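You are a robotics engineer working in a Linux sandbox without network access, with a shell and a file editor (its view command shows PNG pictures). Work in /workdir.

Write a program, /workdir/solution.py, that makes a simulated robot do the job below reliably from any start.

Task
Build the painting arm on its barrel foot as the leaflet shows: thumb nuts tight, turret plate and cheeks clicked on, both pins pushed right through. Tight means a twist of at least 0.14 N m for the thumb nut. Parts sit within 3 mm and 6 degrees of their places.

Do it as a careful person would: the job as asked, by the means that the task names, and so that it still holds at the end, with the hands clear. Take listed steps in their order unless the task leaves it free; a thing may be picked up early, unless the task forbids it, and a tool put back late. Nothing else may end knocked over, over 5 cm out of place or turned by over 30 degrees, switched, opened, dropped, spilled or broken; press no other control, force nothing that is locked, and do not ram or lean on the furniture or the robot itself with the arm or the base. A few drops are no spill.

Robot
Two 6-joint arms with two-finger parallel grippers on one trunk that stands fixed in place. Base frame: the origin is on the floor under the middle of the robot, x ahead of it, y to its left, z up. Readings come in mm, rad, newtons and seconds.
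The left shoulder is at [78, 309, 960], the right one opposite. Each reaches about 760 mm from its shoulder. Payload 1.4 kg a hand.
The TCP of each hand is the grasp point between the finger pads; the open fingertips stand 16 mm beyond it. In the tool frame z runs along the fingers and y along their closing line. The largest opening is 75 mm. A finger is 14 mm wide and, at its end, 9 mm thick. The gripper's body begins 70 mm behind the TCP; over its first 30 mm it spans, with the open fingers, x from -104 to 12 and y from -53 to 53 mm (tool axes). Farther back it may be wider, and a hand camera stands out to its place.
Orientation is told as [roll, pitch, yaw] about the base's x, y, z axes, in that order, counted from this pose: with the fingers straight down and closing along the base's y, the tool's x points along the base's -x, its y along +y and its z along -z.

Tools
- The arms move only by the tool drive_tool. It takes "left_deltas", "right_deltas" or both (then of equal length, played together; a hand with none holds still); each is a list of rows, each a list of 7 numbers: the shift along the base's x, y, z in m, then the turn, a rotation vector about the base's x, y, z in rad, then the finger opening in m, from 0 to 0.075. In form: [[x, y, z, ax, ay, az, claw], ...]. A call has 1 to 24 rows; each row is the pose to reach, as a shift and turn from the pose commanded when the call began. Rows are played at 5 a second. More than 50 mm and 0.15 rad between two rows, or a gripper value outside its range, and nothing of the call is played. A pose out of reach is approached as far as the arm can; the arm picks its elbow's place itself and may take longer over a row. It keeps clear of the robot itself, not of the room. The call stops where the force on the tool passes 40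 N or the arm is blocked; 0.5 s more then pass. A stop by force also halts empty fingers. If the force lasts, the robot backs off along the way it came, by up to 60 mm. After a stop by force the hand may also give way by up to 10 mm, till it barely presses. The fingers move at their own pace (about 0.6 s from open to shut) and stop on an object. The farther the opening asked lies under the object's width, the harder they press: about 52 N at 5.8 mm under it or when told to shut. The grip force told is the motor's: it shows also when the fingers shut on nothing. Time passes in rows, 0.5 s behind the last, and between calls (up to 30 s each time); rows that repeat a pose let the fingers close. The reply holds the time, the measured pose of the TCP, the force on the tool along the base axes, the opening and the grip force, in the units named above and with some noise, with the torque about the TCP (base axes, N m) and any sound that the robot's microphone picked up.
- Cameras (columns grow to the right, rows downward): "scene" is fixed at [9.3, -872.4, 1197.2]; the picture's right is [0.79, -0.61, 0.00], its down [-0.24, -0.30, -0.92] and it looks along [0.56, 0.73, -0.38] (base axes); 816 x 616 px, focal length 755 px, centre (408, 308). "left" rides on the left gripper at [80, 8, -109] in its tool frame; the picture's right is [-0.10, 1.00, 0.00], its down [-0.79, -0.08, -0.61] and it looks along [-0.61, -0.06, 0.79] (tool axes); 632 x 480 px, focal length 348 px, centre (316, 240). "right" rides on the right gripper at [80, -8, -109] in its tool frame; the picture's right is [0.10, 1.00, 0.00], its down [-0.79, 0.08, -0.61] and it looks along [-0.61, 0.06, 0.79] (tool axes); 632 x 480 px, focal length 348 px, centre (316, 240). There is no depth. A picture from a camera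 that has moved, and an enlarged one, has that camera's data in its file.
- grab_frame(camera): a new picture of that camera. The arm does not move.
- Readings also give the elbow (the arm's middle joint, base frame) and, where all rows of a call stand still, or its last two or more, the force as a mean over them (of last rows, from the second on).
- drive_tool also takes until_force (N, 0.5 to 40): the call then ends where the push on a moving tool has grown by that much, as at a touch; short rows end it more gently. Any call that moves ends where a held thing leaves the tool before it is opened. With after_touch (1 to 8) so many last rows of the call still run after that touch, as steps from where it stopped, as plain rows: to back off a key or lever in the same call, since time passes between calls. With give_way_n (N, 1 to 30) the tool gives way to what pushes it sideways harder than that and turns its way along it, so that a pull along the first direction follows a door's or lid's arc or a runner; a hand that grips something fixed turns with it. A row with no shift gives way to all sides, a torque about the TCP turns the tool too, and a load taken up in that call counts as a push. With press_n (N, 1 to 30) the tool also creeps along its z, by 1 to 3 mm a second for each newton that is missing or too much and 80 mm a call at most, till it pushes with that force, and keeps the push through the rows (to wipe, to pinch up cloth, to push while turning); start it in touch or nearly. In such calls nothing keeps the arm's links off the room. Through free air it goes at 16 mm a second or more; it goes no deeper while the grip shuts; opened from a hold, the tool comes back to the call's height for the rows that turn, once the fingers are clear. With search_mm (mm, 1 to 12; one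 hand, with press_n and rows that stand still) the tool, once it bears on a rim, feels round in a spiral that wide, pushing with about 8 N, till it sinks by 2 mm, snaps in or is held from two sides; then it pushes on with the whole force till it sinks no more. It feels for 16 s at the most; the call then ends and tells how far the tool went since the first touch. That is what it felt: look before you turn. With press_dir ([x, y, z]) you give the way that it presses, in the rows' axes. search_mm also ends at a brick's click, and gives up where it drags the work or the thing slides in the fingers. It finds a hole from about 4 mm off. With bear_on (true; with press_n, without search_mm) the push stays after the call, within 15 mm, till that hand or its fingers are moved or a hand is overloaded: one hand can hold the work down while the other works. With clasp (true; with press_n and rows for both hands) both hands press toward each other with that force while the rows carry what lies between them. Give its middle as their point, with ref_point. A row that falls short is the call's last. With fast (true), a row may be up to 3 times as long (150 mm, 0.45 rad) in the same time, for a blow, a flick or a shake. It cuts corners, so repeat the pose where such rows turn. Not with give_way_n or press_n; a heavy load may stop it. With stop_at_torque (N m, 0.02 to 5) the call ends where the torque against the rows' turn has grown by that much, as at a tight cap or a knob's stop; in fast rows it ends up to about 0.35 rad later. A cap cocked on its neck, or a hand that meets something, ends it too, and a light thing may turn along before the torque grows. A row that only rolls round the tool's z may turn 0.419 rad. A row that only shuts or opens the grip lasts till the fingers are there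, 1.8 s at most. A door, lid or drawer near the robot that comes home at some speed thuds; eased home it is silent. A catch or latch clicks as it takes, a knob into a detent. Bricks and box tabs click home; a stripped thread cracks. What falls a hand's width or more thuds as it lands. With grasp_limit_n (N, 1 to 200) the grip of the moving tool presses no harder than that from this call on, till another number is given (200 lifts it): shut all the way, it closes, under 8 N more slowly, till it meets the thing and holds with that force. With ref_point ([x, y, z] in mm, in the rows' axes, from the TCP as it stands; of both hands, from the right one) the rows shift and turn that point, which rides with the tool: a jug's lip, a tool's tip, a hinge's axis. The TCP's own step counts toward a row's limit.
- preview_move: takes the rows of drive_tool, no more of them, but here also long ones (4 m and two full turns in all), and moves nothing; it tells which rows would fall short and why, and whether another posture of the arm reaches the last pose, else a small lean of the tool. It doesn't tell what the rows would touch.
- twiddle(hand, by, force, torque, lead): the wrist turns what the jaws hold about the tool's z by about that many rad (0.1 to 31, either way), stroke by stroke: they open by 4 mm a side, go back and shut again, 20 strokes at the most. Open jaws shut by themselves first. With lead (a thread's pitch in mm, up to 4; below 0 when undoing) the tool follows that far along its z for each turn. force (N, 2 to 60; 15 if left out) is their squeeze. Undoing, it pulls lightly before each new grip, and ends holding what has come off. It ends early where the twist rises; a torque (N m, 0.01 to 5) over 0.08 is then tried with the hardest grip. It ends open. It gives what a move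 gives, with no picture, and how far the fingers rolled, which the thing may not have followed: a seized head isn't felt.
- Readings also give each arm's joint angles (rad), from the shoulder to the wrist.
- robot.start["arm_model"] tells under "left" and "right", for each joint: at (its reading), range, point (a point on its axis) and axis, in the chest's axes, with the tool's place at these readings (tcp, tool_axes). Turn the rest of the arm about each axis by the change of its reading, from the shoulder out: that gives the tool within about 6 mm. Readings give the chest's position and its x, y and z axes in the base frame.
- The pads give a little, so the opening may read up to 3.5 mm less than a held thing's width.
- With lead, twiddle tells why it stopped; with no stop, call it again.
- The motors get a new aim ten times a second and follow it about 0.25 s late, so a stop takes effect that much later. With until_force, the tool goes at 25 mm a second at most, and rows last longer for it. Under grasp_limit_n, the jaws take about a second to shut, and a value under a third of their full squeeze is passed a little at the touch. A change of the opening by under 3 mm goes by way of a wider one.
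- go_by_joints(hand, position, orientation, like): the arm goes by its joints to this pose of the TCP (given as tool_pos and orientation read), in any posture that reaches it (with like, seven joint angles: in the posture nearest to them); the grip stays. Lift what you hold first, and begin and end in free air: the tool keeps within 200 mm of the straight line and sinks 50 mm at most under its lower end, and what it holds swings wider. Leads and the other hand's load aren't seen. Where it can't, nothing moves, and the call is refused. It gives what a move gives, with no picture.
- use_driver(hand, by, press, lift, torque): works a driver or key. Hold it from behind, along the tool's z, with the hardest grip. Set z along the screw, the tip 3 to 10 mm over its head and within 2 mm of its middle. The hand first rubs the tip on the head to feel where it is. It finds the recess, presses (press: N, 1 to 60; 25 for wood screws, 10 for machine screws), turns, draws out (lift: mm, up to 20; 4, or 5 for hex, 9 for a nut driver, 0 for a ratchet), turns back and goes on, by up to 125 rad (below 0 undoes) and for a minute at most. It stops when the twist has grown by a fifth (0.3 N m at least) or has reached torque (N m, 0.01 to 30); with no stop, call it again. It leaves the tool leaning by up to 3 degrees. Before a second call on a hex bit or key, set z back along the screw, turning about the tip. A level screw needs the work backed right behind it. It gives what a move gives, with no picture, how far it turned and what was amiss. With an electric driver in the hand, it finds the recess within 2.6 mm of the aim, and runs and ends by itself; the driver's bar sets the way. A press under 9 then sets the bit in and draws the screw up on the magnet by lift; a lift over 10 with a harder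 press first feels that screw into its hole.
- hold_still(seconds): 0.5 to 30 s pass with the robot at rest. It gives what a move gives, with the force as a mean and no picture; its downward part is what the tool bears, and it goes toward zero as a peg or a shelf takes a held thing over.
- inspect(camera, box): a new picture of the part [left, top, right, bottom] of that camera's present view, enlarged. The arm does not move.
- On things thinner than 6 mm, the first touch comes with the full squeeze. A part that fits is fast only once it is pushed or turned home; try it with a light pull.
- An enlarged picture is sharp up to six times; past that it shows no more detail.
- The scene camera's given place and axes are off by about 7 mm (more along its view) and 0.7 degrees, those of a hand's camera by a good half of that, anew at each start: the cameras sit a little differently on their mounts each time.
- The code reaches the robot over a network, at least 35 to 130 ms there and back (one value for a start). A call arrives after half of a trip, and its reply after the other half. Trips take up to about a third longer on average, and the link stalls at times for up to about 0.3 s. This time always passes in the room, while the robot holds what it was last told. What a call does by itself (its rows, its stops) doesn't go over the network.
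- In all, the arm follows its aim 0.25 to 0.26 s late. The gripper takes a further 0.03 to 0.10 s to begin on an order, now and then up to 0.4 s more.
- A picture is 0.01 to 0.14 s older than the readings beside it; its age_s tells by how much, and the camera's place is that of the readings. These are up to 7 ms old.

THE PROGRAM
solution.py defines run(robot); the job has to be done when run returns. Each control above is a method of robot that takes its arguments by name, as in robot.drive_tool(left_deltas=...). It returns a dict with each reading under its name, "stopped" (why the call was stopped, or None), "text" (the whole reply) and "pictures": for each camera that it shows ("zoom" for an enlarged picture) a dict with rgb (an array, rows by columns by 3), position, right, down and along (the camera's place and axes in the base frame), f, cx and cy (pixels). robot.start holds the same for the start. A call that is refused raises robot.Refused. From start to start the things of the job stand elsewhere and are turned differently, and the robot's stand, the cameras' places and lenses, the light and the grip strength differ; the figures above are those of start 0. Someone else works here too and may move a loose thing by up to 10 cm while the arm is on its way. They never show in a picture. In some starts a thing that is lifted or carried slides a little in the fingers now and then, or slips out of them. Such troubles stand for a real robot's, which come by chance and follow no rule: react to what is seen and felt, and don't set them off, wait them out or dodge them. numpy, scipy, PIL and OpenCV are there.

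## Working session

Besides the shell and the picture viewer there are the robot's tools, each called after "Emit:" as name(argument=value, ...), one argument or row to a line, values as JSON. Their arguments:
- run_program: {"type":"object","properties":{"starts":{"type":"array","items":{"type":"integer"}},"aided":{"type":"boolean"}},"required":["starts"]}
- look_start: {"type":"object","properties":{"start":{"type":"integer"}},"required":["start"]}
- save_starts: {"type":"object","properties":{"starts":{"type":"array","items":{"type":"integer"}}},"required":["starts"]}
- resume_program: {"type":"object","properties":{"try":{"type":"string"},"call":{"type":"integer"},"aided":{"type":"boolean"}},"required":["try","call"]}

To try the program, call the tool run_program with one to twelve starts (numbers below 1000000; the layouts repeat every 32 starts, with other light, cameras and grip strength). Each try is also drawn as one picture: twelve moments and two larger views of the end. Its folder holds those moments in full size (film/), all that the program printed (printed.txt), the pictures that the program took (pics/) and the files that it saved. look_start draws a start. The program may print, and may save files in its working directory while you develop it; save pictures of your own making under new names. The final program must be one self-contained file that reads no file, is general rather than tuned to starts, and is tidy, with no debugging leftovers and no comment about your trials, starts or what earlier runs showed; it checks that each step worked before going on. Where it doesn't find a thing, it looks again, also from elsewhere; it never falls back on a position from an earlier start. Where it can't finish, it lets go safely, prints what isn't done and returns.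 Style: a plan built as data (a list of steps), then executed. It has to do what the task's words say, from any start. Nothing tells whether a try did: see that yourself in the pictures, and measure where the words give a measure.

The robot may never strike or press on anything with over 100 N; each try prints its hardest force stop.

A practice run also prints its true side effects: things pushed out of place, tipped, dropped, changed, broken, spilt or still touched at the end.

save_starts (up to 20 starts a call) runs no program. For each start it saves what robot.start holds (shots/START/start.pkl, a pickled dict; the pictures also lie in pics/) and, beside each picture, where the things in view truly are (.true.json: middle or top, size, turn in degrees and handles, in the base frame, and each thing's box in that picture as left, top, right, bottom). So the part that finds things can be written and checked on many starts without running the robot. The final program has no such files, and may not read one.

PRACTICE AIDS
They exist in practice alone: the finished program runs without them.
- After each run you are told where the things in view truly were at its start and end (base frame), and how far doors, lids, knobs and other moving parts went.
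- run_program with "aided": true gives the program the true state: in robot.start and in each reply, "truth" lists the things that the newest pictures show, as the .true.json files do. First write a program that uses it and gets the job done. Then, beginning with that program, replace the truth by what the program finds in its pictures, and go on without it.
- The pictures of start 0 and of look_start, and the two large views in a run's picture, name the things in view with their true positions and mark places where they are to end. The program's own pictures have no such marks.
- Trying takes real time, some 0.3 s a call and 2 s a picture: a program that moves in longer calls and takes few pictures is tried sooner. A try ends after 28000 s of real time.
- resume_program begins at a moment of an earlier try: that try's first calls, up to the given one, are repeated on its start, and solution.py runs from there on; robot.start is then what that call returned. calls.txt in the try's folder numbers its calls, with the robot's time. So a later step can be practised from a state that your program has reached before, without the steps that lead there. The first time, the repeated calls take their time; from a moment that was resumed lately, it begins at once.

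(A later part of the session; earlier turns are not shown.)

```bash
cd /workdir; cat src/40_room.py src/45_find.py
```

```text
# ---------------------------------------------------------------- room to move

MARGINS, MAP_CELLS = (1.0, 3.0, 7.0, 14.0, 14.0), (1.0, 1.5, 3.0, 4.0, 4.0)
FLOORS = np.r_[np.add(MARGINS[:4], TABLE), 45]    # the last map also leaves room for things that have been moved
MAP_LOW, MAP_HIGH = vec(-700, -760), vec(460, 760)
TIGHT, ROOMY, WIDE = (0, 1, 2), (1, 2, 3), (4, 4, 4)


@functools.lru_cache(300)
def tops(shape, place, level):
    """The heights of a placed shape, grown by a margin, as (slices, patch) pieces of a map."""
    T, margin, cell, patches = np.reshape(place, (4, 4)), MARGINS[level], MAP_CELLS[level], []
    for solid in shape.solids:
        normals, corners = solid.normals @ T[:3, :3].T, put(T, solid.corners)[:, :2]
        low, high = ((np.clip(c, MAP_LOW, MAP_HIGH) - MAP_LOW) // cell
                     for c in (corners.min(0) - margin - cell, corners.max(0) + margin + cell))
        x, y = (MAP_LOW[k] + (np.arange(low[k], high[k]) + 0.5) * cell for k in (0, 1))
        top, bottom = np.full((2, len(x), len(y)), vec(1e4, -1e4)[:, None, None], np.float32)
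        for n, d in zip(normals, solid.offsets - normals @ T[:3, 3] - margin):
            z = -(n[0] * x[:, None] + n[1] * y + d) / (n[2] if abs(n[2]) > 1e-4 else 1e-4)
            np.minimum(top, z, top) if n[2] >= -1e-4 else np.maximum(bottom, z, bottom)
        patches.append((tuple(map(slice, low.astype(int), high.astype(int))), np.where(top > bottom, top, TABLE)))
    return patches


class Room:
    """The space above a set of bodies, as height maps with narrower and wider margins."""

    def __init__(self, bodies):
        self.bodies, self.maps = bodies, {}

    def heights(self, level):
        if level not in self.maps:
            size = ((MAP_HIGH - MAP_LOW) // MAP_CELLS[level]).astype(int)
            heights = self.maps[level] = np.full(size, FLOORS[level], np.float32)
            for shape, T in self.bodies:
                for where, patch in tops(shape, tuple(T.ravel()), level):
                    np.maximum(heights[where], patch, heights[where])
        return self.maps[level]

    def headroom(self, points, level):
        heights = self.heights(level)
        i, j = (((points[..., k] - MAP_LOW[k]) / MAP_CELLS[level]).astype(np.int32).clip(0, heights.shape[k] - 1)
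                for k in (0, 1))
        return points[..., 2] - heights[i, j]

    def takes(self, poses, points, level):
        """For each pose, whether the points that ride on it are all in the free."""
        rows, points = poses[:, :3].astype(np.float32), np.c_[points, np.ones(len(points))].T.astype(np.float32)
        return np.concatenate([self.headroom((rows[k:k + 200] @ points).swapaxes(1, 2), level).min(1) > 0
                               for k in range(0, len(rows), 200)] + [np.zeros(0, bool)])

    def takes_hand(self, tools, openings, levels, rough=False):
        """For each tool pose, whether the hand has room with its fingers that far open."""
        free, halves = np.ones(len(tools), bool), np.minimum(np.reshape(openings, (-1, 1)), WIDEST) / 2
        for shape, step, level, side in ((FINGER_TIP, 3.5, levels[0], 1), (FINGER_TIP, 3.5, levels[0], -1),
                                         (PALM, 11, levels[2], 0), (LENS, 11, levels[2], 0),
                                         (FINGER_ROOT, 6, levels[1], 1), (FINGER_ROOT, 6, levels[1], -1)):
            poses = shifted(tools, side * halves * tools[:, :3, 1])[free]
            free[free] = self.takes(poses, (shape.hull if rough else shape.cover(step)) * (1, side or 1, 1), level)
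        return free

    def takes_path(self, arm, path, levels, openings):
        """Whether the arm, with what it holds, can pass through these joint readings."""
        limbs = np.array([limb_poses(arm.side, q) for q in path])
        ends = [arm.tool(path[k]) @ inv(arm.base() @ limbs[k, 3]) for k in (0, -1)]
        tools = np.array([(ends[0] + share * (ends[1] - ends[0])) @ arm.base() @ T
                          for share, T in zip(np.linspace(0, 1, len(path)), limbs[:, 3])])
        return (all(self.takes_hand(tools, opening, levels).all() for opening in openings)
                and all(self.takes(arm.base() @ limbs[:, k], LIMBS[k].cover(20), 3).all() for k in (1, 2))
                and (not arm.load or self.takes(tools @ arm.load.in_hand, arm.load.shape.cover(4), levels[0]).all()))

    def exits(self, arm, q, opening):
        """Ways up into the open from these joint readings: (height, joint readings to pass)."""
        found = []
        for back in (0, 40):
            out = arm.joints(backed(arm.tool(q), back)) if back else q
            if back and not (leeway(out) > 0.04 and self.takes_path(arm, np.array([out]), TIGHT, [opening])):
                break
            for lift in (0, 30, 60, 100, 150, 220):
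                up = raised(arm, out, lift)
                if up is not None and (not lift or self.takes_path(arm, joint_line(arm, out, up)[1:], TIGHT, [opening])):
                    found.append((lift + back, [out] * bool(back) + [up] * bool(lift)))
            if len(found) > 2 or arm.load:
                break
        return found

    def route(self, arm, goal, opening, levels=WIDE):
        """The legs (joint readings, opening) of a way to the goal, as low as is safe; None if there is none."""
        pairs = sorted(itertools.product(self.exits(arm, arm.q, arm.width), self.exits(arm, goal, opening)),
                       key=lambda pair: pair[0][0] + pair[1][0])
        for detour in ([], [PARKED]):
            for (_, out), (_, back_in) in pairs:
                down = [*detour, *back_in[::-1], goal]
                across = [[arm.q, *out][-1], *down[:len(detour) + 1]]
                if all(self.takes_path(arm, joint_line(arm, a, b), levels, {arm.width, opening})
                       for a, b in itertools.pairwise(across)):
                    return [(q, None) for q in out] + [(q, None if arm.load else opening) for q in down]
        return None

    def passable(self, arm, tool, opening, load=None):
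        """Whether the arm has a way from its parking place to the tool's pose."""
        q = arm.joints(tool)
        return leeway(q) > 0.04 and self.route(arm.imagined(PARKED, opening, load), q, opening) is not None


def pieces(A, B, step):
    """In how many steps of that length a move between two poses is made; a turn counts at an arm of 300 mm."""
    move = gap(A, B)
    return max(norm(move[:3]), 300 * norm(move[3:])) / step


def joint_line(arm, a, b, step=12.0):
    tools = [limb_poses(arm.side, q)[3] for q in np.linspace(a, b, 7)]
    return np.linspace(a, b, int(6 * max(pieces(A, B, step) for A, B in zip(tools, tools[1:]))) + 2)


def raised(arm, q, lift):
    """The joint readings with the tool that much higher, and nearer to the shoulder if need be."""
    T = arm.tool(q)
    inward = unit((arm.shoulder() - T[:3, 3]) * (1, 1, 0))
    for share in (0, 0.3, 0.6, 1, -0.3):
        up = arm.joints(shifted(T, lift * (EZ + share * inward))) if lift else q
        if leeway(up) > 0.04 or not lift:
            return up
    return None


# ---------------------------------------------------------------- finding loose parts

COLOURS = {  # ranges of hue (degrees), saturation and brightness
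    "red": ((-25, 8), (0.55, 9), (2.5, 9)), "orange": ((-70, -45), (0.5, 9), (3, 9)),
    "brass": ((-88, -70), (0.5, 9), (3, 9)), "wood": ((-80, -42), (0.13, 0.45), (4.2, 9)),
    "blue": ((90, 130), (0.45, 9), (2.5, 9)), "green": ((-165, -125), (0.45, 9), (3, 9)),
    "pink": ((0, 30), (0.2, 0.5), (4.3, 9)), "dark": ((-180, 180), (0, 0.3), (0, 4.25)),
    "white": ((-180, 180), (0, 0.085), (4.25, 9))}
TIPS = layer(list(itertools.product(range(-28, 29, 4), repeat=2)), 0) * DEG
VOXEL = vec(5, 5, 7)
SEARCHED = np.stack(np.meshgrid(np.arange(-225, 240, VOXEL[0]), np.arange(-500, 460, VOXEL[1]),
                                np.arange(-7, 50, VOXEL[2]), indexing="ij"), -1)


def coloured(view, colour):
    """Where the view shows the colour. White counts only near edges, for the table is white as well."""
    if colour not in view.masks:
        redness, blueness = np.moveaxis(view.tint[..., :2] - view.colour_cast(), 2, 0)
        values = (np.arctan2(blueness, redness) / DEG, np.hypot(redness, blueness), view.tint[..., 2])
        mask = np.all([(low <= v) & (v <= high) for v, (low, high) in zip(values, COLOURS[colour])], 0)
        if colour == "white":
            reach = np.ones((int(view.f * 9 / norm(view.eye - view.on_level(view.size * (0.5, 0.3)))) | 1,) * 2)
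            mask &= cv2.morphologyEx(view.tint[..., 2], cv2.MORPH_GRADIENT, reach) > 0.2
        view.masks[colour] = mask.astype(np.uint8)
    return view.masks[colour]


def open_ground(view, bodies):
    """Where the view is not taken up by the bodies."""
    size = (view.size // 5).astype(int)
    uv = (np.stack(np.meshgrid(*map(np.arange, size)), -1).reshape(-1, 2) + 0.5) * view.size / size
    free = ~hidden_by(placed(view.blockers + bodies, 2.0), view.eye, view.on_level(uv, 3.0))
    return cv2.resize(free.reshape(size[::-1]).astype(np.uint8), view.rgb.shape[1::-1], interpolation=cv2.INTER_NEAREST)


def peaks(share, places, least, most):
    """The middles of the highest patches in a map of the places, the highest first."""
    found = []
    while share.max() > least and len(found) < most:
        top = np.unravel_index(share.argmax(), share.shape)
        labels = ndimage.label(share > 0.7 * share.max())[0]
        patch = places[labels == labels[top]]
        patch = patch[norm(patch - places[top], axis=1) < 40, :]
        found.append(patch.mean(0))
        share[cKDTree(patch[:, :2]).query(places[:, :, 0, :2], distance_upper_bound=16)[0] < 16] = 0
    return found


def blobs(views, bodies, colours):
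    """For each colour, the middles of the small spaces that most views show in it, the surest first."""
    points, weights = SEARCHED.reshape(-1, 3), []
    seen, hits = np.zeros(len(points)), {colour: np.zeros(len(points)) for colour in colours}
    for view in views:
        index = np.flatnonzero(view.shows(points))
        u, v = view.pixel(points[index]).astype(int).T
        weights.append(open_ground(view, bodies) / np.float32(sum(norm(o.eye - view.eye) < 1 for o in views) ** 0.4))
        seen[index] += weights[-1][v, u]
        for colour in colours:
            hits[colour][index] += weights[-1][v, u] * coloured(view, colour)[v, u]
    found, by_the_cloth = {}, (SEARCHED[..., 0] > 145) & (SEARCHED[..., 1] > 260)
    for colour in colours:
        share = (hits[colour] / (seen + 0.5) * (seen > 1.2)).reshape(SEARCHED.shape[:3])
        share = ndimage.gaussian_filter(share, (0.7, 0.7, 0.5), mode="nearest")
        share -= ndimage.grey_opening(share, (13, 13, 1) if colour in ("wood", "green") else (8, 8, 1))
        share *= np.where((SEARCHED[..., 0] > (240 if colour == "red" else 192)) | by_the_cloth, 0.5, 1)
        found[colour] = peaks(share * (1 - SEARCHED[..., 2] / 250), SEARCHED, 0.15, 10)
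    if "white" in colours:
        found["white"] = eyelets(views, weights) + found["white"]
    return found


def blobs_on_top(views, bodies, colours):
    """The same for the spaces just over the barrel and what has been built on it."""
    places = np.stack(np.meshgrid(np.arange(-90, 91, 3.0), np.arange(-120, 100, 3.0), (4.0, 9.0, 14.0), indexing="ij"), -1)
    places[..., 2] -= Room(bodies).headroom(places * (1, 1, 0), 0)
    points = places.reshape(-1, 3)
    seen, hits = np.zeros(len(points)), {colour: np.zeros(len(points)) for colour in colours}
    for view in views:
        index = np.flatnonzero(view.shows(points) & (points[:, 2] > 20))
        index = index[~hidden_by(view.obstacles(bodies, 80 * EZ, 180), view.eye, points[index])]
        u, v = view.pixel(points[index]).astype(int).T
        seen[index] += 1
        for colour in colours:
            hits[colour][index] += coloured(view, colour)[v, u]
    shares = {colour: (hits[colour] / (seen + 0.5) * (seen > 1)).reshape(places.shape[:3]) for colour in colours}
    return {colour: peaks(ndimage.gaussian_filter(share, (1, 1, 0)), places, 0.3, 5) for colour, share in shares.items()}


def eyelets(views, weights):
    """The middles of upright spacers: where the views show a dark hole in a bright ring."""
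    places = np.stack(np.meshgrid(np.arange(-225, 240, 1.3), np.arange(-500, 460, 1.3), (0.0, 12.0), indexing="ij"), -1)
    ring = np.zeros((9, 9), np.uint8)
    ring[[0, 4, 8, 4, 1, 1, 7, 7], [4, 0, 4, 8, 1, 7, 1, 7]] = 1
    hits, seen = np.zeros((2, *places.shape[:3]))
    for (view, weight), k in itertools.product(zip(views, weights), (0, 1)):
        uv = view.pixel(places[:, :, k])
        light, weight = sample(view.tint[..., 2], uv), sample(np.pad(weight[1:-1, 1:-1], 1), uv)
        hits[..., k] += weight * (cv2.erode(light, ring) - light).clip(0, 0.3)
        seen[..., k] += weight
    return peaks(hits / (seen + 1), places - 6 * EZ, 0.04, 6)


def laid(kind, T, ground, tips):
    """The part let down from T onto the ground, with that of the tips in which it lies lowest: (pose, tipped)."""
    middle = put(T, kind.middle)
    points = (put(T, kind.shape.cover(5)) - middle) @ Rotation.from_rotvec(tips).as_matrix().swapaxes(1, 2)
    heights = -ground.headroom(points + middle * (1, 1, 0), 0).min(1) - MARGINS[0]
    best = (heights + 1.5 * norm(tips, axis=1)).argmin()
    return nudged(T, np.r_[0, 0, heights[best] - middle[2], tips[best]], middle), tips[best].any()


def ways_to_lie(kind, rest, spot, ground):
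    """The poses with this side up in which the part's coloured middle is over the spot: [(pose, tipped)]."""
    found = []
    for yaw in np.arange(0, 359 / kind.symmetry(rest), min(20, 900 / kind.shape.radius)) * DEG:
        T = pose(R=rz(yaw)) @ rest
        T = shifted(T, (spot - put(T, kind.tinted.mean(0))) * (1, 1, 0))
        around = (put(T, kind.shape.cover(5)) - put(T, kind.middle)) * (1.15, 1.15, 0)
        floor = -ground.headroom(around + put(T, kind.middle) * (1, 1, 0), 0) - MARGINS[0]
        found += [(shifted(T, level * EZ), False) for level in {0, TABLE, floor.max().round()}
                  if (np.abs(floor - level) < 1).mean() > 0.35]
        if np.ptp(floor) > 1:
            axis = np.cross(unit((floor - floor.mean()).clip(-6, 6) @ around), EZ)
            found += [laid(kind, T, ground, tips) for tips in (TIPS, 12 * DEG * axis[None], 24 * DEG * axis[None])]
    return found


def overlaps(kind, poses, spot, sights):
    """For each pose, how well the outline of the part's coloured piece matches the patches of that colour."""
    shares, corners = np.zeros(len(poses)), np.array([put(T, kind.tinted_corners) for T in poses])
    for view, _ in sights:
        scale = 24 * view.depth(spot) / view.f / (norm(np.ptp(kind.tinted_corners, axis=0)) / 2 + 5)
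        window = view.pixel(spot) + (np.stack(np.meshgrid(range(48), range(48)), -1) - 24) / scale
        patch = sample(coloured(view, kind.colour), window) > 0
        for k, uv in enumerate((view.pixel(corners) - view.pixel(spot)) * scale + 24):
            drawn = cv2.fillConvexPoly(np.zeros((48, 48), np.uint8), cv2.convexHull(np.rint(uv).astype(np.int32)), 1)
            shares[k] += (drawn & patch).sum() / max((drawn | patch).sum(), 1)
    return shares / len(sights)


def lying_doubt(shift, turn, tipped):
    return spread((shift, shift, 0.6 * shift), 0.7 * turn) if tipped else spread((shift, shift, 0.3), (0.4, 0.4, turn))


def colour_match(kind, T, sights):
    """How well the views bear out the part's colours at that pose, from 0 to 1."""
    def share(points, *colours):
        return np.mean([np.max([sample(coloured(view, c), view.pixel(put(T, points))) for c in colours], 0)
                        for view, _ in sights])

    if kind.colour == "red":
        return np.sqrt(share(kind.tinted, "red") * share(kind.untinted, "dark", "red"))
    return max(share(kind.tinted, kind.colour), 0.5 * (kind.colour == "white"))


def clearest(views, bodies, spot, radius, count=4):
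    """The views that show the ball round the spot best, one for each standpoint, as (view, obstacles)."""
    around, ranked, chosen = np.r_[np.eye(3), -np.eye(3)[:2]], [], []
    for view in views:
        if view.shows(spot + 6 * around, 5).all():
            obstacles = view.obstacles(bodies, spot, radius)
            shown = 1 - hidden_by(obstacles, view.eye, spot + 9 * around + 4 * EZ).mean()
            whole = view.shows(spot + 0.7 * radius * around).all()
            if shown > 0.3:
                ranked.append((norm(view.eye - spot) / view.f / shown ** 2 * (1 if whole else 2), view, obstacles))
    for _, view, obstacles in sorted(ranked, key=lambda entry: entry[0]):
        if all(norm(view.eye - other.eye) > 30 for other, _ in chosen):
            chosen.append((view, obstacles))
    return chosen[:count]


def recognise(kind, spot, views, bodies):
    """The best fit of a part of this kind whose coloured middle is near the spot; None if there is none."""
    ground, guesses = Room(bodies), []
    sights = clearest(views, bodies, spot, norm(kind.shape.hull - kind.tinted.mean(0), axis=1).max() + 5)
    for ways in filter(None, (ways_to_lie(kind, rest, spot, ground) for rest, _ in kind.rests if sights)):
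        matches = vec(*[colour_match(kind, T, sights) for T, _ in ways])
        matches *= (matches > 0.2) * (0.2 + overlaps(kind, [T for T, _ in ways], spot, sights))
        guesses += [(matches[k] * 0.97 ** rank, *ways[k]) for rank, k in enumerate(np.argsort(-matches)[:8])]
    guesses.sort(key=lambda guess: -guess[0])
    fits = [judged(kind, T, tipped, 3.5, sights, ground, 60) for match, T, tipped in guesses[:18] if match > 0.4 * guesses[0][0]]
    fits = [judged(kind, fit.T, fit.tipped, 1.5, sights, ground, 200) for fit in sorted(fits, key=lambda f: -f.score)[:3]]
    best = max(fits, key=lambda fit: fit.score, default=None)
    return best and (right_way_round(kind, best, sights, ground) if best.score > 0.15 else best)


def judged(kind, T, tipped, doubt, sights, ground, most):
    """A fit whose score takes in the colours, and whether the part would lie so."""
    fit = fit_shape(kind.shape, T, lying_doubt(doubt, 3 * doubt, tipped), sights, most=most)
    sunk = np.abs(ground.headroom(put(fit.T, kind.shape.cover(5)), 0).min() + MARGINS[0]) if tipped else 0
    fit.evidence = fit.support * (1 - 0.2 / max(fit.score, 0.01))
    fit.score *= (0.6 + 0.4 * colour_match(kind, fit.T, sights)) * fit.support / (fit.support + 20)
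    fit.tipped, fit.score = tipped, fit.score - 0.01 * min(sunk, 8)
    return fit


def right_way_round(kind, fit, sights, ground):
    """Of the half turns that give the part much the same outline, the one that the most edges bear out."""
    fits = [judged(kind, fit.T @ flip, fit.tipped, 1.2, sights, ground, 2000) for flip in kind.flips]
    log("flips", [(f.score, f.evidence) for f in fits])  # DEV
    return max(fits, key=lambda f: f.evidence)
```

```bash
cd /workdir; cat src/50_grasp.py src/55_plan.py
```

```text
# ---------------------------------------------------------------- choosing grasps

PUT_DOWN_COST = 3.0


@dataclass
class Grasps:
    """Ways to take hold of a part: tool poses in its frame by [variant, family], with a width and a cost each."""
    tools: np.ndarray
    widths: np.ndarray
    costs: np.ndarray


@functools.cache
def grasps_of(kind, fine=False):
    """The proper grasps of a part; if fine, in small steps and with the makeshift ones."""
    found, points = [], kind.shape.cover(2.5)
    for (point, axis, width, cost), side, turn, (depth, extra) in itertools.product(
            [grip for grip in kind.grips if fine or grip[3] < MAKESHIFT], (1, -1),
            np.arange(0, 360, 3 if fine else 10) * DEG, ((7, 0), (11, 0.15), (13.5, 0.5))):
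        z = rot(axis * turn) @ (EX if axis[2] else EZ)
        T = pose(point - depth * z, np.column_stack([np.cross(side * axis, z), side * axis, z]))
        x, y, z = put(inv(T), points).T
        under_finger = (x < 8.5) & np.any([(z < end + 1.5) & (x > back - 1.5) for end, back, _ in FINGER_STEPS], 0)
        if not ((under_finger & (np.abs(y) > width / 2 + 0.8)) | (z < np.where(x < 16, -58, -95))).any():
            found.append((T, width, cost + extra))
    tools, widths, costs = (np.array(column) for column in zip(*found))
    return Grasps(np.array(kind.variants)[:, None] @ tools, widths, costs)


def rough_grasps(kind, T):
    """Grasps of the part at T that may be askew, for the fingers to square it as they close.

    Returns them in the mat's frame, with the gaps they need as their widths, and (square grasp, width) for each.
    """
    fine, own, found = grasps_of(kind, True), Room([(kind.shape, T)]), []
    square = (T @ fine.tools).reshape(-1, 4, 4)
    widths, costs = (np.tile(column, len(fine.tools)) for column in (fine.widths, fine.costs))
    alike = np.round(square[:, :3] * (6, 6, 25, 0.7)).reshape(len(square), -1)
    index = np.unique(alike + 0.0, axis=0, return_index=True)[1]
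    index = index[square[index, 2, 2] < -0.2]
    square, widths, costs = square[index], widths[index], costs[index]
    line, pads = square[:, :3, 1], square[:, :3, 3] + 9 * square[:, :3, 2]
    levelling = np.arcsin(line[:, 2:].clip(-1, 1)) * unit(np.cross(EZ, line))
    for yaw, share in itertools.product(vec(0, 12, -12, 24, -24) * DEG, (0, 0.5, 1)):
        R = rz(yaw) @ Rotation.from_rotvec(share * levelling).as_matrix()
        tools = square.copy()
        tools[:, :3, :3], tools[:, :3, 3] = R @ square[:, :3, :3], pads - 9 * (R @ square[:, :3, 2:3])[..., 0]
        skew = np.hypot(yaw, share * norm(levelling, axis=1))
        gaps = np.minimum(widths + 36 * np.sin(skew), WIDEST - 8)
        ok = (skew < 29 * DEG) & ((share == 0) | (norm(levelling, axis=1) > 8 * DEG))
        askew = ok & (skew > 0)
        ok[askew] = own.takes_hand(tools[askew], gaps[askew] + 6, (0, 0, 0))
        found.append((tools[ok], gaps[ok], (costs + 5 * skew)[ok], square[ok], widths[ok]))
    tools, gaps, costs, square, widths = (np.concatenate(column) for column in zip(*found))
    return Grasps(tools[None], gaps, costs), list(zip(inv(T) @ square, widths))


def pokes_at(point, way):
    """The ways to set the shut fingertips 4 mm short of a point, so as to push it along the way."""
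    tip, found = box(-7, 7, -8.5, 8.5, 6, 16.3), []
    for yaw, pitch, roll in itertools.product(*(np.arange(*r) * DEG for r in ((0, 360, 15), (0, 80, 10), (0, 360, 30)))):
        R = rz(yaw) @ ry(-pitch) @ rz(roll - yaw) @ DOWN
        corners = tip @ R.T
        foremost = corners[corners @ way > (corners @ way).max() - 2.5]
        if len(foremost) > 1 and (pitch or not yaw):
            found.append(pose(point - 4 * way - foremost.mean(0), R))
    return Grasps(np.array([found]), np.full(len(found), -8.0), np.zeros(len(found)))


def flat_tops(kind, T):
    """Up to three points on top of a lying part that a fingertip can bear on, with their cost."""
    top, points = Room([(kind.shape, T)]), put(T, kind.shape.cover(2.5))
    around = top.headroom(points[:, None] + layer(circle(0, 0, 4, 8), 0), 0) + MARGINS[0]
    points, found = points[(np.abs(around) < 3).all(1)], []
    while len(points) and len(found) < 3:
        away = norm((points - put(T, kind.middle))[:, :2], axis=1)
        found.append((points[away.argmin()], away.min() / 40))
        points = points[norm(points - found[-1][0], axis=1) > 25]
    return found


@dataclass
class Move:
    """A hold on a part, and what it is for: to fit it, to put it down at 'rest', to tow it or to drag it to 'rest'.

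    The part is first taken to be turned by 'relabel', which leaves it looking the same. The hand goes to 'grasp'
    with its fingers over 'gap' apart; as they close to 'width', the part settles into the hold 'square'.
    """
    purpose: str
    arm: Arm
    cost: float
    grasp: np.ndarray
    gap: float
    square: np.ndarray | None = None
    width: float = 0.0
    relabel: np.ndarray = field(default_factory=pose)
    rest: np.ndarray | None = None


@dataclass
class Stopover:
    """A pose to put a part down in, the costs of its holds by [arm, family], and the cost of lying so."""
    T: np.ndarray
    holds: np.ndarray
    cost: float
    exact: np.ndarray | None = None


class Holds:
    """Rates the holds on a part in a room. Shunned are tool poses that have failed."""

    def __init__(self, room, arms, kind, grasps=None, shunned=()):
        self.room, self.arms, self.kind, self.shunned = room, arms, kind, shunned
        self.grasps = grasps or grasps_of(kind)

    def at(self, T, way=-EZ, stroke=20.0, among=True, rough=False):
        """The cost of each [arm, variant, family] hold on the part at T, where it comes in along the way."""
        tools = T @ self.grasps.tools
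        costs = np.full((len(self.arms), *tools.shape[:2]), np.inf)
        for arm, out, allowed in zip(self.arms, costs, np.broadcast_to(among, costs.shape)):
            index = np.nonzero(allowed & (tools[..., 2, 2] < 0.1))
            at, widths = tools[index], self.grasps.widths[index[1]]
            q = arm.rough_joints(np.array([at, shifted(at, -(stroke + 12) * way), backed(at, 35)]))
            spare = np.minimum(leeway(q), q[..., 2] - 0.35).min(0)
            wrist = put(inv(arm.chest), at[:, :3, 3] - 170 * at[:, :3, 2])
            ok = (spare > 0.08) & (arm.side * wrist[:, 1] < 170)
            ok[ok] = off_the_trunk(inv(arm.base()) @ at[ok])
            checks = [(at, 8, True)] + ([] if rough else [(at, 8, False), (at, 0, False), (backed(at, 20), 8, False),
                                                          (shifted(at, -stroke * way), 0, False)])
            for poses, extra, hull_only in checks:
                ok[ok] = self.room.takes_hand(poses[ok], (widths[ok] + extra).clip(0), TIGHT, hull_only)
            cost = np.arccos((at[:, :3, 2] @ way).clip(-1, 1)) + 4 * (0.3 - spare).clip(0) + 0.1 * np.abs(q[0, :, 5])
            cost[ok] += 0.5 * ~self.room.takes_hand(at[ok], widths[ok] + 14, ROOMY, rough)
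            for T_failed in self.shunned:
                alike = (at[:, :3, :3] * T_failed[:3, :3]).sum((1, 2)) > 2.85
                cost += 1.5 * (alike & (norm(at[:, :3, 3] - T_failed[:3, 3], axis=1) < 20))
            out[index] = np.where(ok, cost, np.inf)
        return costs

    def alike(self, grasp):
        """Which [variant, family] grasps differ little from this one."""
        return np.abs((self.grasps.tools - grasp)[..., :3, :] * (50, 50, 50, 1)).max((2, 3)) < 11

    def distinct(self, costs, most):
        """The cheapest (arm, variant, family) entries whose holds differ clearly."""
        costs = costs.copy()
        for _ in range(most):
            if not np.isfinite(costs).any():
                return
            a, variant, family = np.unravel_index(costs.argmin(), costs.shape)
            costs[a, self.alike(self.grasps.tools[variant, family])[:costs.shape[1]]] = np.inf
            yield a, variant, family

    def spots(self):
        """Some open places on the mat."""
        cell = MAP_CELLS[1]
        bare = np.abs(self.room.heights(1) - MARGINS[1]) < 0.1
        space = cv2.distanceTransform(bare.astype(np.uint8), cv2.DIST_L2, 5) * cell
        for _ in range(6):
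            i, j = np.unravel_index(space.argmax(), space.shape)
            yield np.r_[MAP_LOW + vec(i, j) * cell, 0]
            cv2.circle(space, (int(j), int(i)), int(80 / cell), 0, -1)

    def stopovers(self):
        """Poses in which the part can be put down, their holds rated roughly."""
        found, spots, flat = [], list(self.spots()), Room([])
        for rest, lean in self.kind.rests:
            rest = shifted(rest, -put(rest, self.kind.shape.centre) * (1, 1, 0))
            tools = shifted(rest @ self.grasps.tools, TABLE * EZ)
            among = flat.takes_hand(tools.reshape(-1, 4, 4), np.tile(self.grasps.widths + 8, len(tools)), TIGHT, True)
            for spot, yaw in itertools.product(spots, np.arange(0, 359 / self.kind.symmetry(rest), 30) * DEG):
                T = pose(spot, rz(yaw)) @ rest
                shadow = put(T, self.kind.shape.cover(5)) * (1, 1, 0)
                clear, spacious = (np.abs(self.room.headroom(shadow, k) + MARGINS[k]).max() < 0.1 for k in (2, 3))
                if clear and among.any():
                    costs = self.at(T, among=among.reshape(tools.shape[:2]), rough=True)
                    found.append(Stopover(T, costs.min(1), PUT_DOWN_COST + 0.15 / lean + 0.7 * (not spacious)))
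        return found

    def sweeps(self, nut):
        """(arm, first grasp, angle) for turning the nut about its axis, the best first."""
        costs = self.at(nut, stroke=8) + self.grasps.costs
        worst, options = costs, []
        for steps in range(1, 9):
            worst = np.maximum(worst, np.roll(costs, steps, 1))
            options += [(worst[index] + 6 / steps, index, steps) for index in self.distinct(worst, 4)]
        return [(self.arms[a], self.grasps.tools[variant, family], steps * 2 * np.pi / costs.shape[1])
                for _, (a, variant, family), steps in sorted(options)]


class Planner(Holds):
    """Finds how to bring a part to a step's goal, by way of put-downs on the mat where one grasp won't do."""

    def __init__(self, room, arms, step, goal, shunned=()):
        super().__init__(room, arms, step.kind, None, shunned)
        self.step, self.goal = step, goal
        self.places = np.min([self.at(shifted(goal, -slack * step.way), step.way, step.stroke - slack) + 0.4 * k
                              for k, slack in enumerate(step.slacks)], 0)

    def outlook(self):
        """The cost still to come for each [arm, family] hold, and for each stopover."""
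        to_go, values = self.places.min(1), []
        for _ in range(4):
            values = [stop.cost + (stop.holds + self.grasps.costs + to_go).min() for stop in self.stopovers]
            to_go = np.min([to_go] + [stop.holds + value for stop, value in zip(self.stopovers, values)], 0)
        return to_go, values

    def value(self, picks):
        """The cost of the whole way to the goal, given the costs of the first holds."""
        picks = picks.min(1) + self.grasps.costs
        direct = (picks + self.places.min(1)).min()
        return direct if direct < PUT_DOWN_COST + 1.5 else (picks + self.outlook()[0]).min()

    def ways_on(self, picks):
        """The best stopovers to go to with these picks, rated exactly, and the cost from each on."""
        while True:
            values = self.outlook()[1]
            totals = [(picks.min(1) + stop.holds).min() + value for stop, value in zip(self.stopovers, values)]
            best = [(self.stopovers[k], values[k]) for k in np.argsort(totals)[:min(6, np.isfinite(totals).sum())]]
            unsure = [stop for stop, _ in best if stop.exact is None]
            if not unsure:
                return best
            for stop in unsure:
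                stop.exact = self.at(stop.T)
                stop.holds = stop.exact.min(1)

    def moves(self, T, picks, direct=True):
        """The first moves of the plans that lead from T to the goal, the best first."""
        picks = picks + self.grasps.costs
        moves = self.pairs(picks, self.places, None, 12) if direct else []
        yield from (move for move in moves if move.cost < PUT_DOWN_COST + 1.5 and self.deliverable(move))
        moves = [move for move in moves if move.cost >= PUT_DOWN_COST + 1.5]
        self.stopovers = [stop for stop in self.stopovers if pieces(T, stop.T, 25) > 1]
        for stop, value in self.ways_on(picks):
            moves += self.pairs(picks, stop.exact + value, stop.T, 3)
        yield from filter(self.deliverable, sorted(moves, key=lambda move: move.cost))

    def pairs(self, picks, places, rest, most):
        """The cheapest pairs of a pick and a place with the same hold."""
        variants, moves = self.kind.variants, []
        for a, _, family in self.distinct((picks.min(1) + places.min(1))[:, None], most):
            costs = picks[a, :, family, None] + places[a, :, family] + 0.4 * (1 - np.eye(len(variants)))
            i, j = np.unravel_index(costs.argmin(), costs.shape)
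            hold = self.grasps.tools[j, family], self.grasps.widths[family]
            moves.append(Move("fit" if rest is None else "put down", self.arms[a], costs[i, j], *hold, *hold,
                              variants[i] @ inv(variants[j]), rest))
        return sorted(moves, key=lambda move: move.cost)

    def deliverable(self, move):
        """Whether the arm can bring the part to where the move sets it down."""
        step, load = self.step, Part(self.kind, self.goal, None, inv(move.grasp))
        above = shifted(self.goal, -(step.stroke + 12) * step.way) if move.rest is None else shifted(move.rest, 15 * EZ)
        passable = self.room.passable(move.arm, above @ move.grasp, move.width, load)
        if move.rest is None and not passable:
            self.places[self.arms.index(move.arm), self.alike(move.grasp)] = np.inf
        return passable


class Fetcher(Holds):
    """Finds how to get a part out of a place where no proper grasp fits."""

    def __init__(self, room, arms, kind, T, shunned=()):
        grasps, self.squares = rough_grasps(kind, T)
        super().__init__(room, arms, kind, grasps, shunned)
        self.T, self.points = T, put(T, kind.shape.cover(5))
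        self.others = Room([body for body in room.bodies if body[0] is not MAT and body[0] is not LEAFLET])

    def bumps(self, points, room, level, lift):
        """Whether the part would come nearer to anything at these points than it is now, and than the margin."""
        now, then = (room.headroom(p + lift * EZ, level).min() for p in (self.points, points))
        return then < min(now, 0) - 1

    def tows(self, way, far):
        """Moves that lift the part out with a rough grasp, the best first."""
        costs = self.at(pose(), way, far) + self.grasps.costs
        for a, _, k in self.distinct(costs, 20):
            tool, (square, width) = self.grasps.tools[0, k], self.squares[k]
            if not self.bumps(put(tool @ inv(square), self.kind.shape.cover(5)), self.others, 1, 20):
                yield Move("tow", self.arms[a], costs[a, 0, k], inv(self.T) @ tool, self.grasps.widths[k], square, width)

    def slides(self):
        """The shifts that the part has room for and that make it easier to get, with their cost."""
        def distance(points):
            return min(norm((points.mean(0) - arm.shoulder())[:2]) for arm in self.arms)

        for way in layer(circle(0, 0, 1, 16), 0):
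            for far in range(10, 330, 10):
                moved = self.points + far * way
                if self.bumps(moved, self.room, 0, 2) or self.bumps(moved, self.others, 2, 8) or moved[:, 0].min() < TABLE_EDGE + 15:
                    break
                if far in (20, 50, 80, 120, 160, 210, 260, 320):
                    costs = self.at(pose(far * way), rough=True) + self.grasps.costs
                    if np.isfinite(costs).any():
                        yield costs.min() - 0.6 * np.log(np.isfinite(costs).sum()) + far / 100, min(far, 160) * way
                    elif 500 < distance(moved) < distance(self.points) - 12:
                        yield distance(moved) / 20, min(far, 160) * way

    def drags(self):
        """Moves that drag the part along under a fingertip, the best first."""
        moves, with_part = [], Room(self.room.bodies + [(self.kind.shape, self.T)])
        slides = sorted(self.slides(), key=lambda slide: slide[0])[:12]
        for point, extra in flat_tops(self.kind, self.T):
            pokes = pokes_at(point, -EZ)
            starts = Holds(with_part, self.arms, self.kind, pokes, self.shunned).at(pose())
            tips = Holds(self.room, self.arms, self.kind, pokes)
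            for ease, shift in slides:
                costs = starts
                for share in np.linspace(1, 0, int(norm(shift) / 25) + 2)[:-1]:
                    costs = np.maximum(costs, tips.at(pose(share * shift - 4 * EZ), among=np.isfinite(costs)))
                moves += [Move("drag", self.arms[a], ease + extra + costs[a, 0, k], inv(self.T) @ pokes.tools[0, k], 0,
                               rest=shifted(self.T, shift)) for a, _, k in tips.distinct(costs, 2)]
        return sorted(moves, key=lambda move: move.cost)


# ---------------------------------------------------------------- the plan

@dataclass(eq=False)
class Step:
    """One part to fit. Its place is given in the frame of the earlier step's part that takes it."""
    name: str
    kind: Kind
    on: str
    place: tuple
    stroke: float                 # how far it goes in
    home: tuple | None = None     # its holder on the mat, if it has one
    way: np.ndarray = field(default_factory=lambda: -EZ)
    nose: tuple = (0, 0, 0)       # the point that goes in first
    backs: list | tuple = ()      # where a fingertip may push it home
    slacks: tuple = (0,)          # how far short of its place it may be let go
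    finish: str = "seat"          # seat, screw, click or push

    @property
    def frail(self):
        """Whether the part goes onto the upright arm, whose clicked joints bear little side load."""
        return self.on in ("upper link", "forearm", "wrist block")


PLAN = [
    Step("battery", BATTERY, "barrel", (0, -33.6, 12), 34, backs=[(0, 0, 48.3)], slacks=(0, 5, 10)),
    Step("base servo", SERVO, "barrel", (0, 0, 18), 28, nose=(0, 10, 0), backs=[(0, 0, 59.8)], slacks=(0, 5, 12)),
    Step("far spacer", SPACER, "barrel", (42, 0, 46), 30, slacks=(0, 6, 12)),
    Step("near spacer", SPACER, "barrel", (-42, 0, 46), 30, slacks=(0, 6, 12)),
    Step("bridge plate", BRIDGE, "barrel", (0, 0, 58), 20, home=(-35, 125, 8), slacks=(0, 3)),
    Step("far thumb nut", NUT, "barrel", (42, 0, 63), 13, slacks=(5.5,), finish="screw"),
    Step("near thumb nut", NUT, "barrel", (-42, 0, 63), 13, slacks=(5.5,), finish="screw"),
    Step("bearing ring", RING, "base servo", (0, 0, 45), 15, home=(-30, 205, 8), slacks=(0, 2, 4)),
    Step("turret plate", TURRET, "base servo", (0, 0, 51), 9, home=(70, 180, 8),
         backs=[(0, 0, 9.9), (0, -12, 9.9)], finish="click"),
    Step("far cheek", CHEEK, "turret plate", (15.1, 24.5, 0), 10, home=(70, 280, 1),
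         backs=[(0, 0, 53.9), (5.5, 0, 53.9)], finish="click"),
    Step("near cheek", CHEEK, "turret plate", (-15.1, 24.5, 0), 10, home=(-5, 280, 1),
         backs=[(0, 0, 53.9), (-5.5, 0, 53.9)], finish="click"),
    Step("upper link", LINK, "turret plate", (0, 24.5, 3.8), 50, home=(80, -320, 0), backs=[(0, 0, 114)]),
    Step("shoulder pin", SHOULDER_PIN, "upper link", (-18.1, 0, 38.2), 44, home=(-130, -130, 15), way=EX,
         nose=(44, 0, 0), backs=[(-12, 0, 0)], slacks=(6, 10, 18, 26), finish="push"),
    Step("forearm", FOREARM, "upper link", (0, 0, 100.2), 31, nose=(0, 0, -14)),
    Step("elbow pin", ELBOW_PIN, "upper link", (-11.9, 0, 100.2), 32, home=(-130, -190, 15), way=EX,
         nose=(32, 0, 0), backs=[(-12, 0, 0)], slacks=(6, 12, 18), finish="push"),
    Step("wrist block", BLOCK, "forearm", (0, -83.9, 2.1), 19.5, backs=[(0, 0, 21.8)], slacks=(0, 5)),
    Step("wrist servo", WRIST_SERVO, "wrist block", (0, 18, 9.9), 12, backs=[(5.55, 0, 29.9)], slacks=(0, 3, 6)),
    Step("brush", BRUSH, "wrist block", (0, -18, 21.8), 68, home=(-80, -310, 70), nose=(0, 0, -68),
         backs=[(0, 0, 21.9)], slacks=(3, 12, 25)),
]
```

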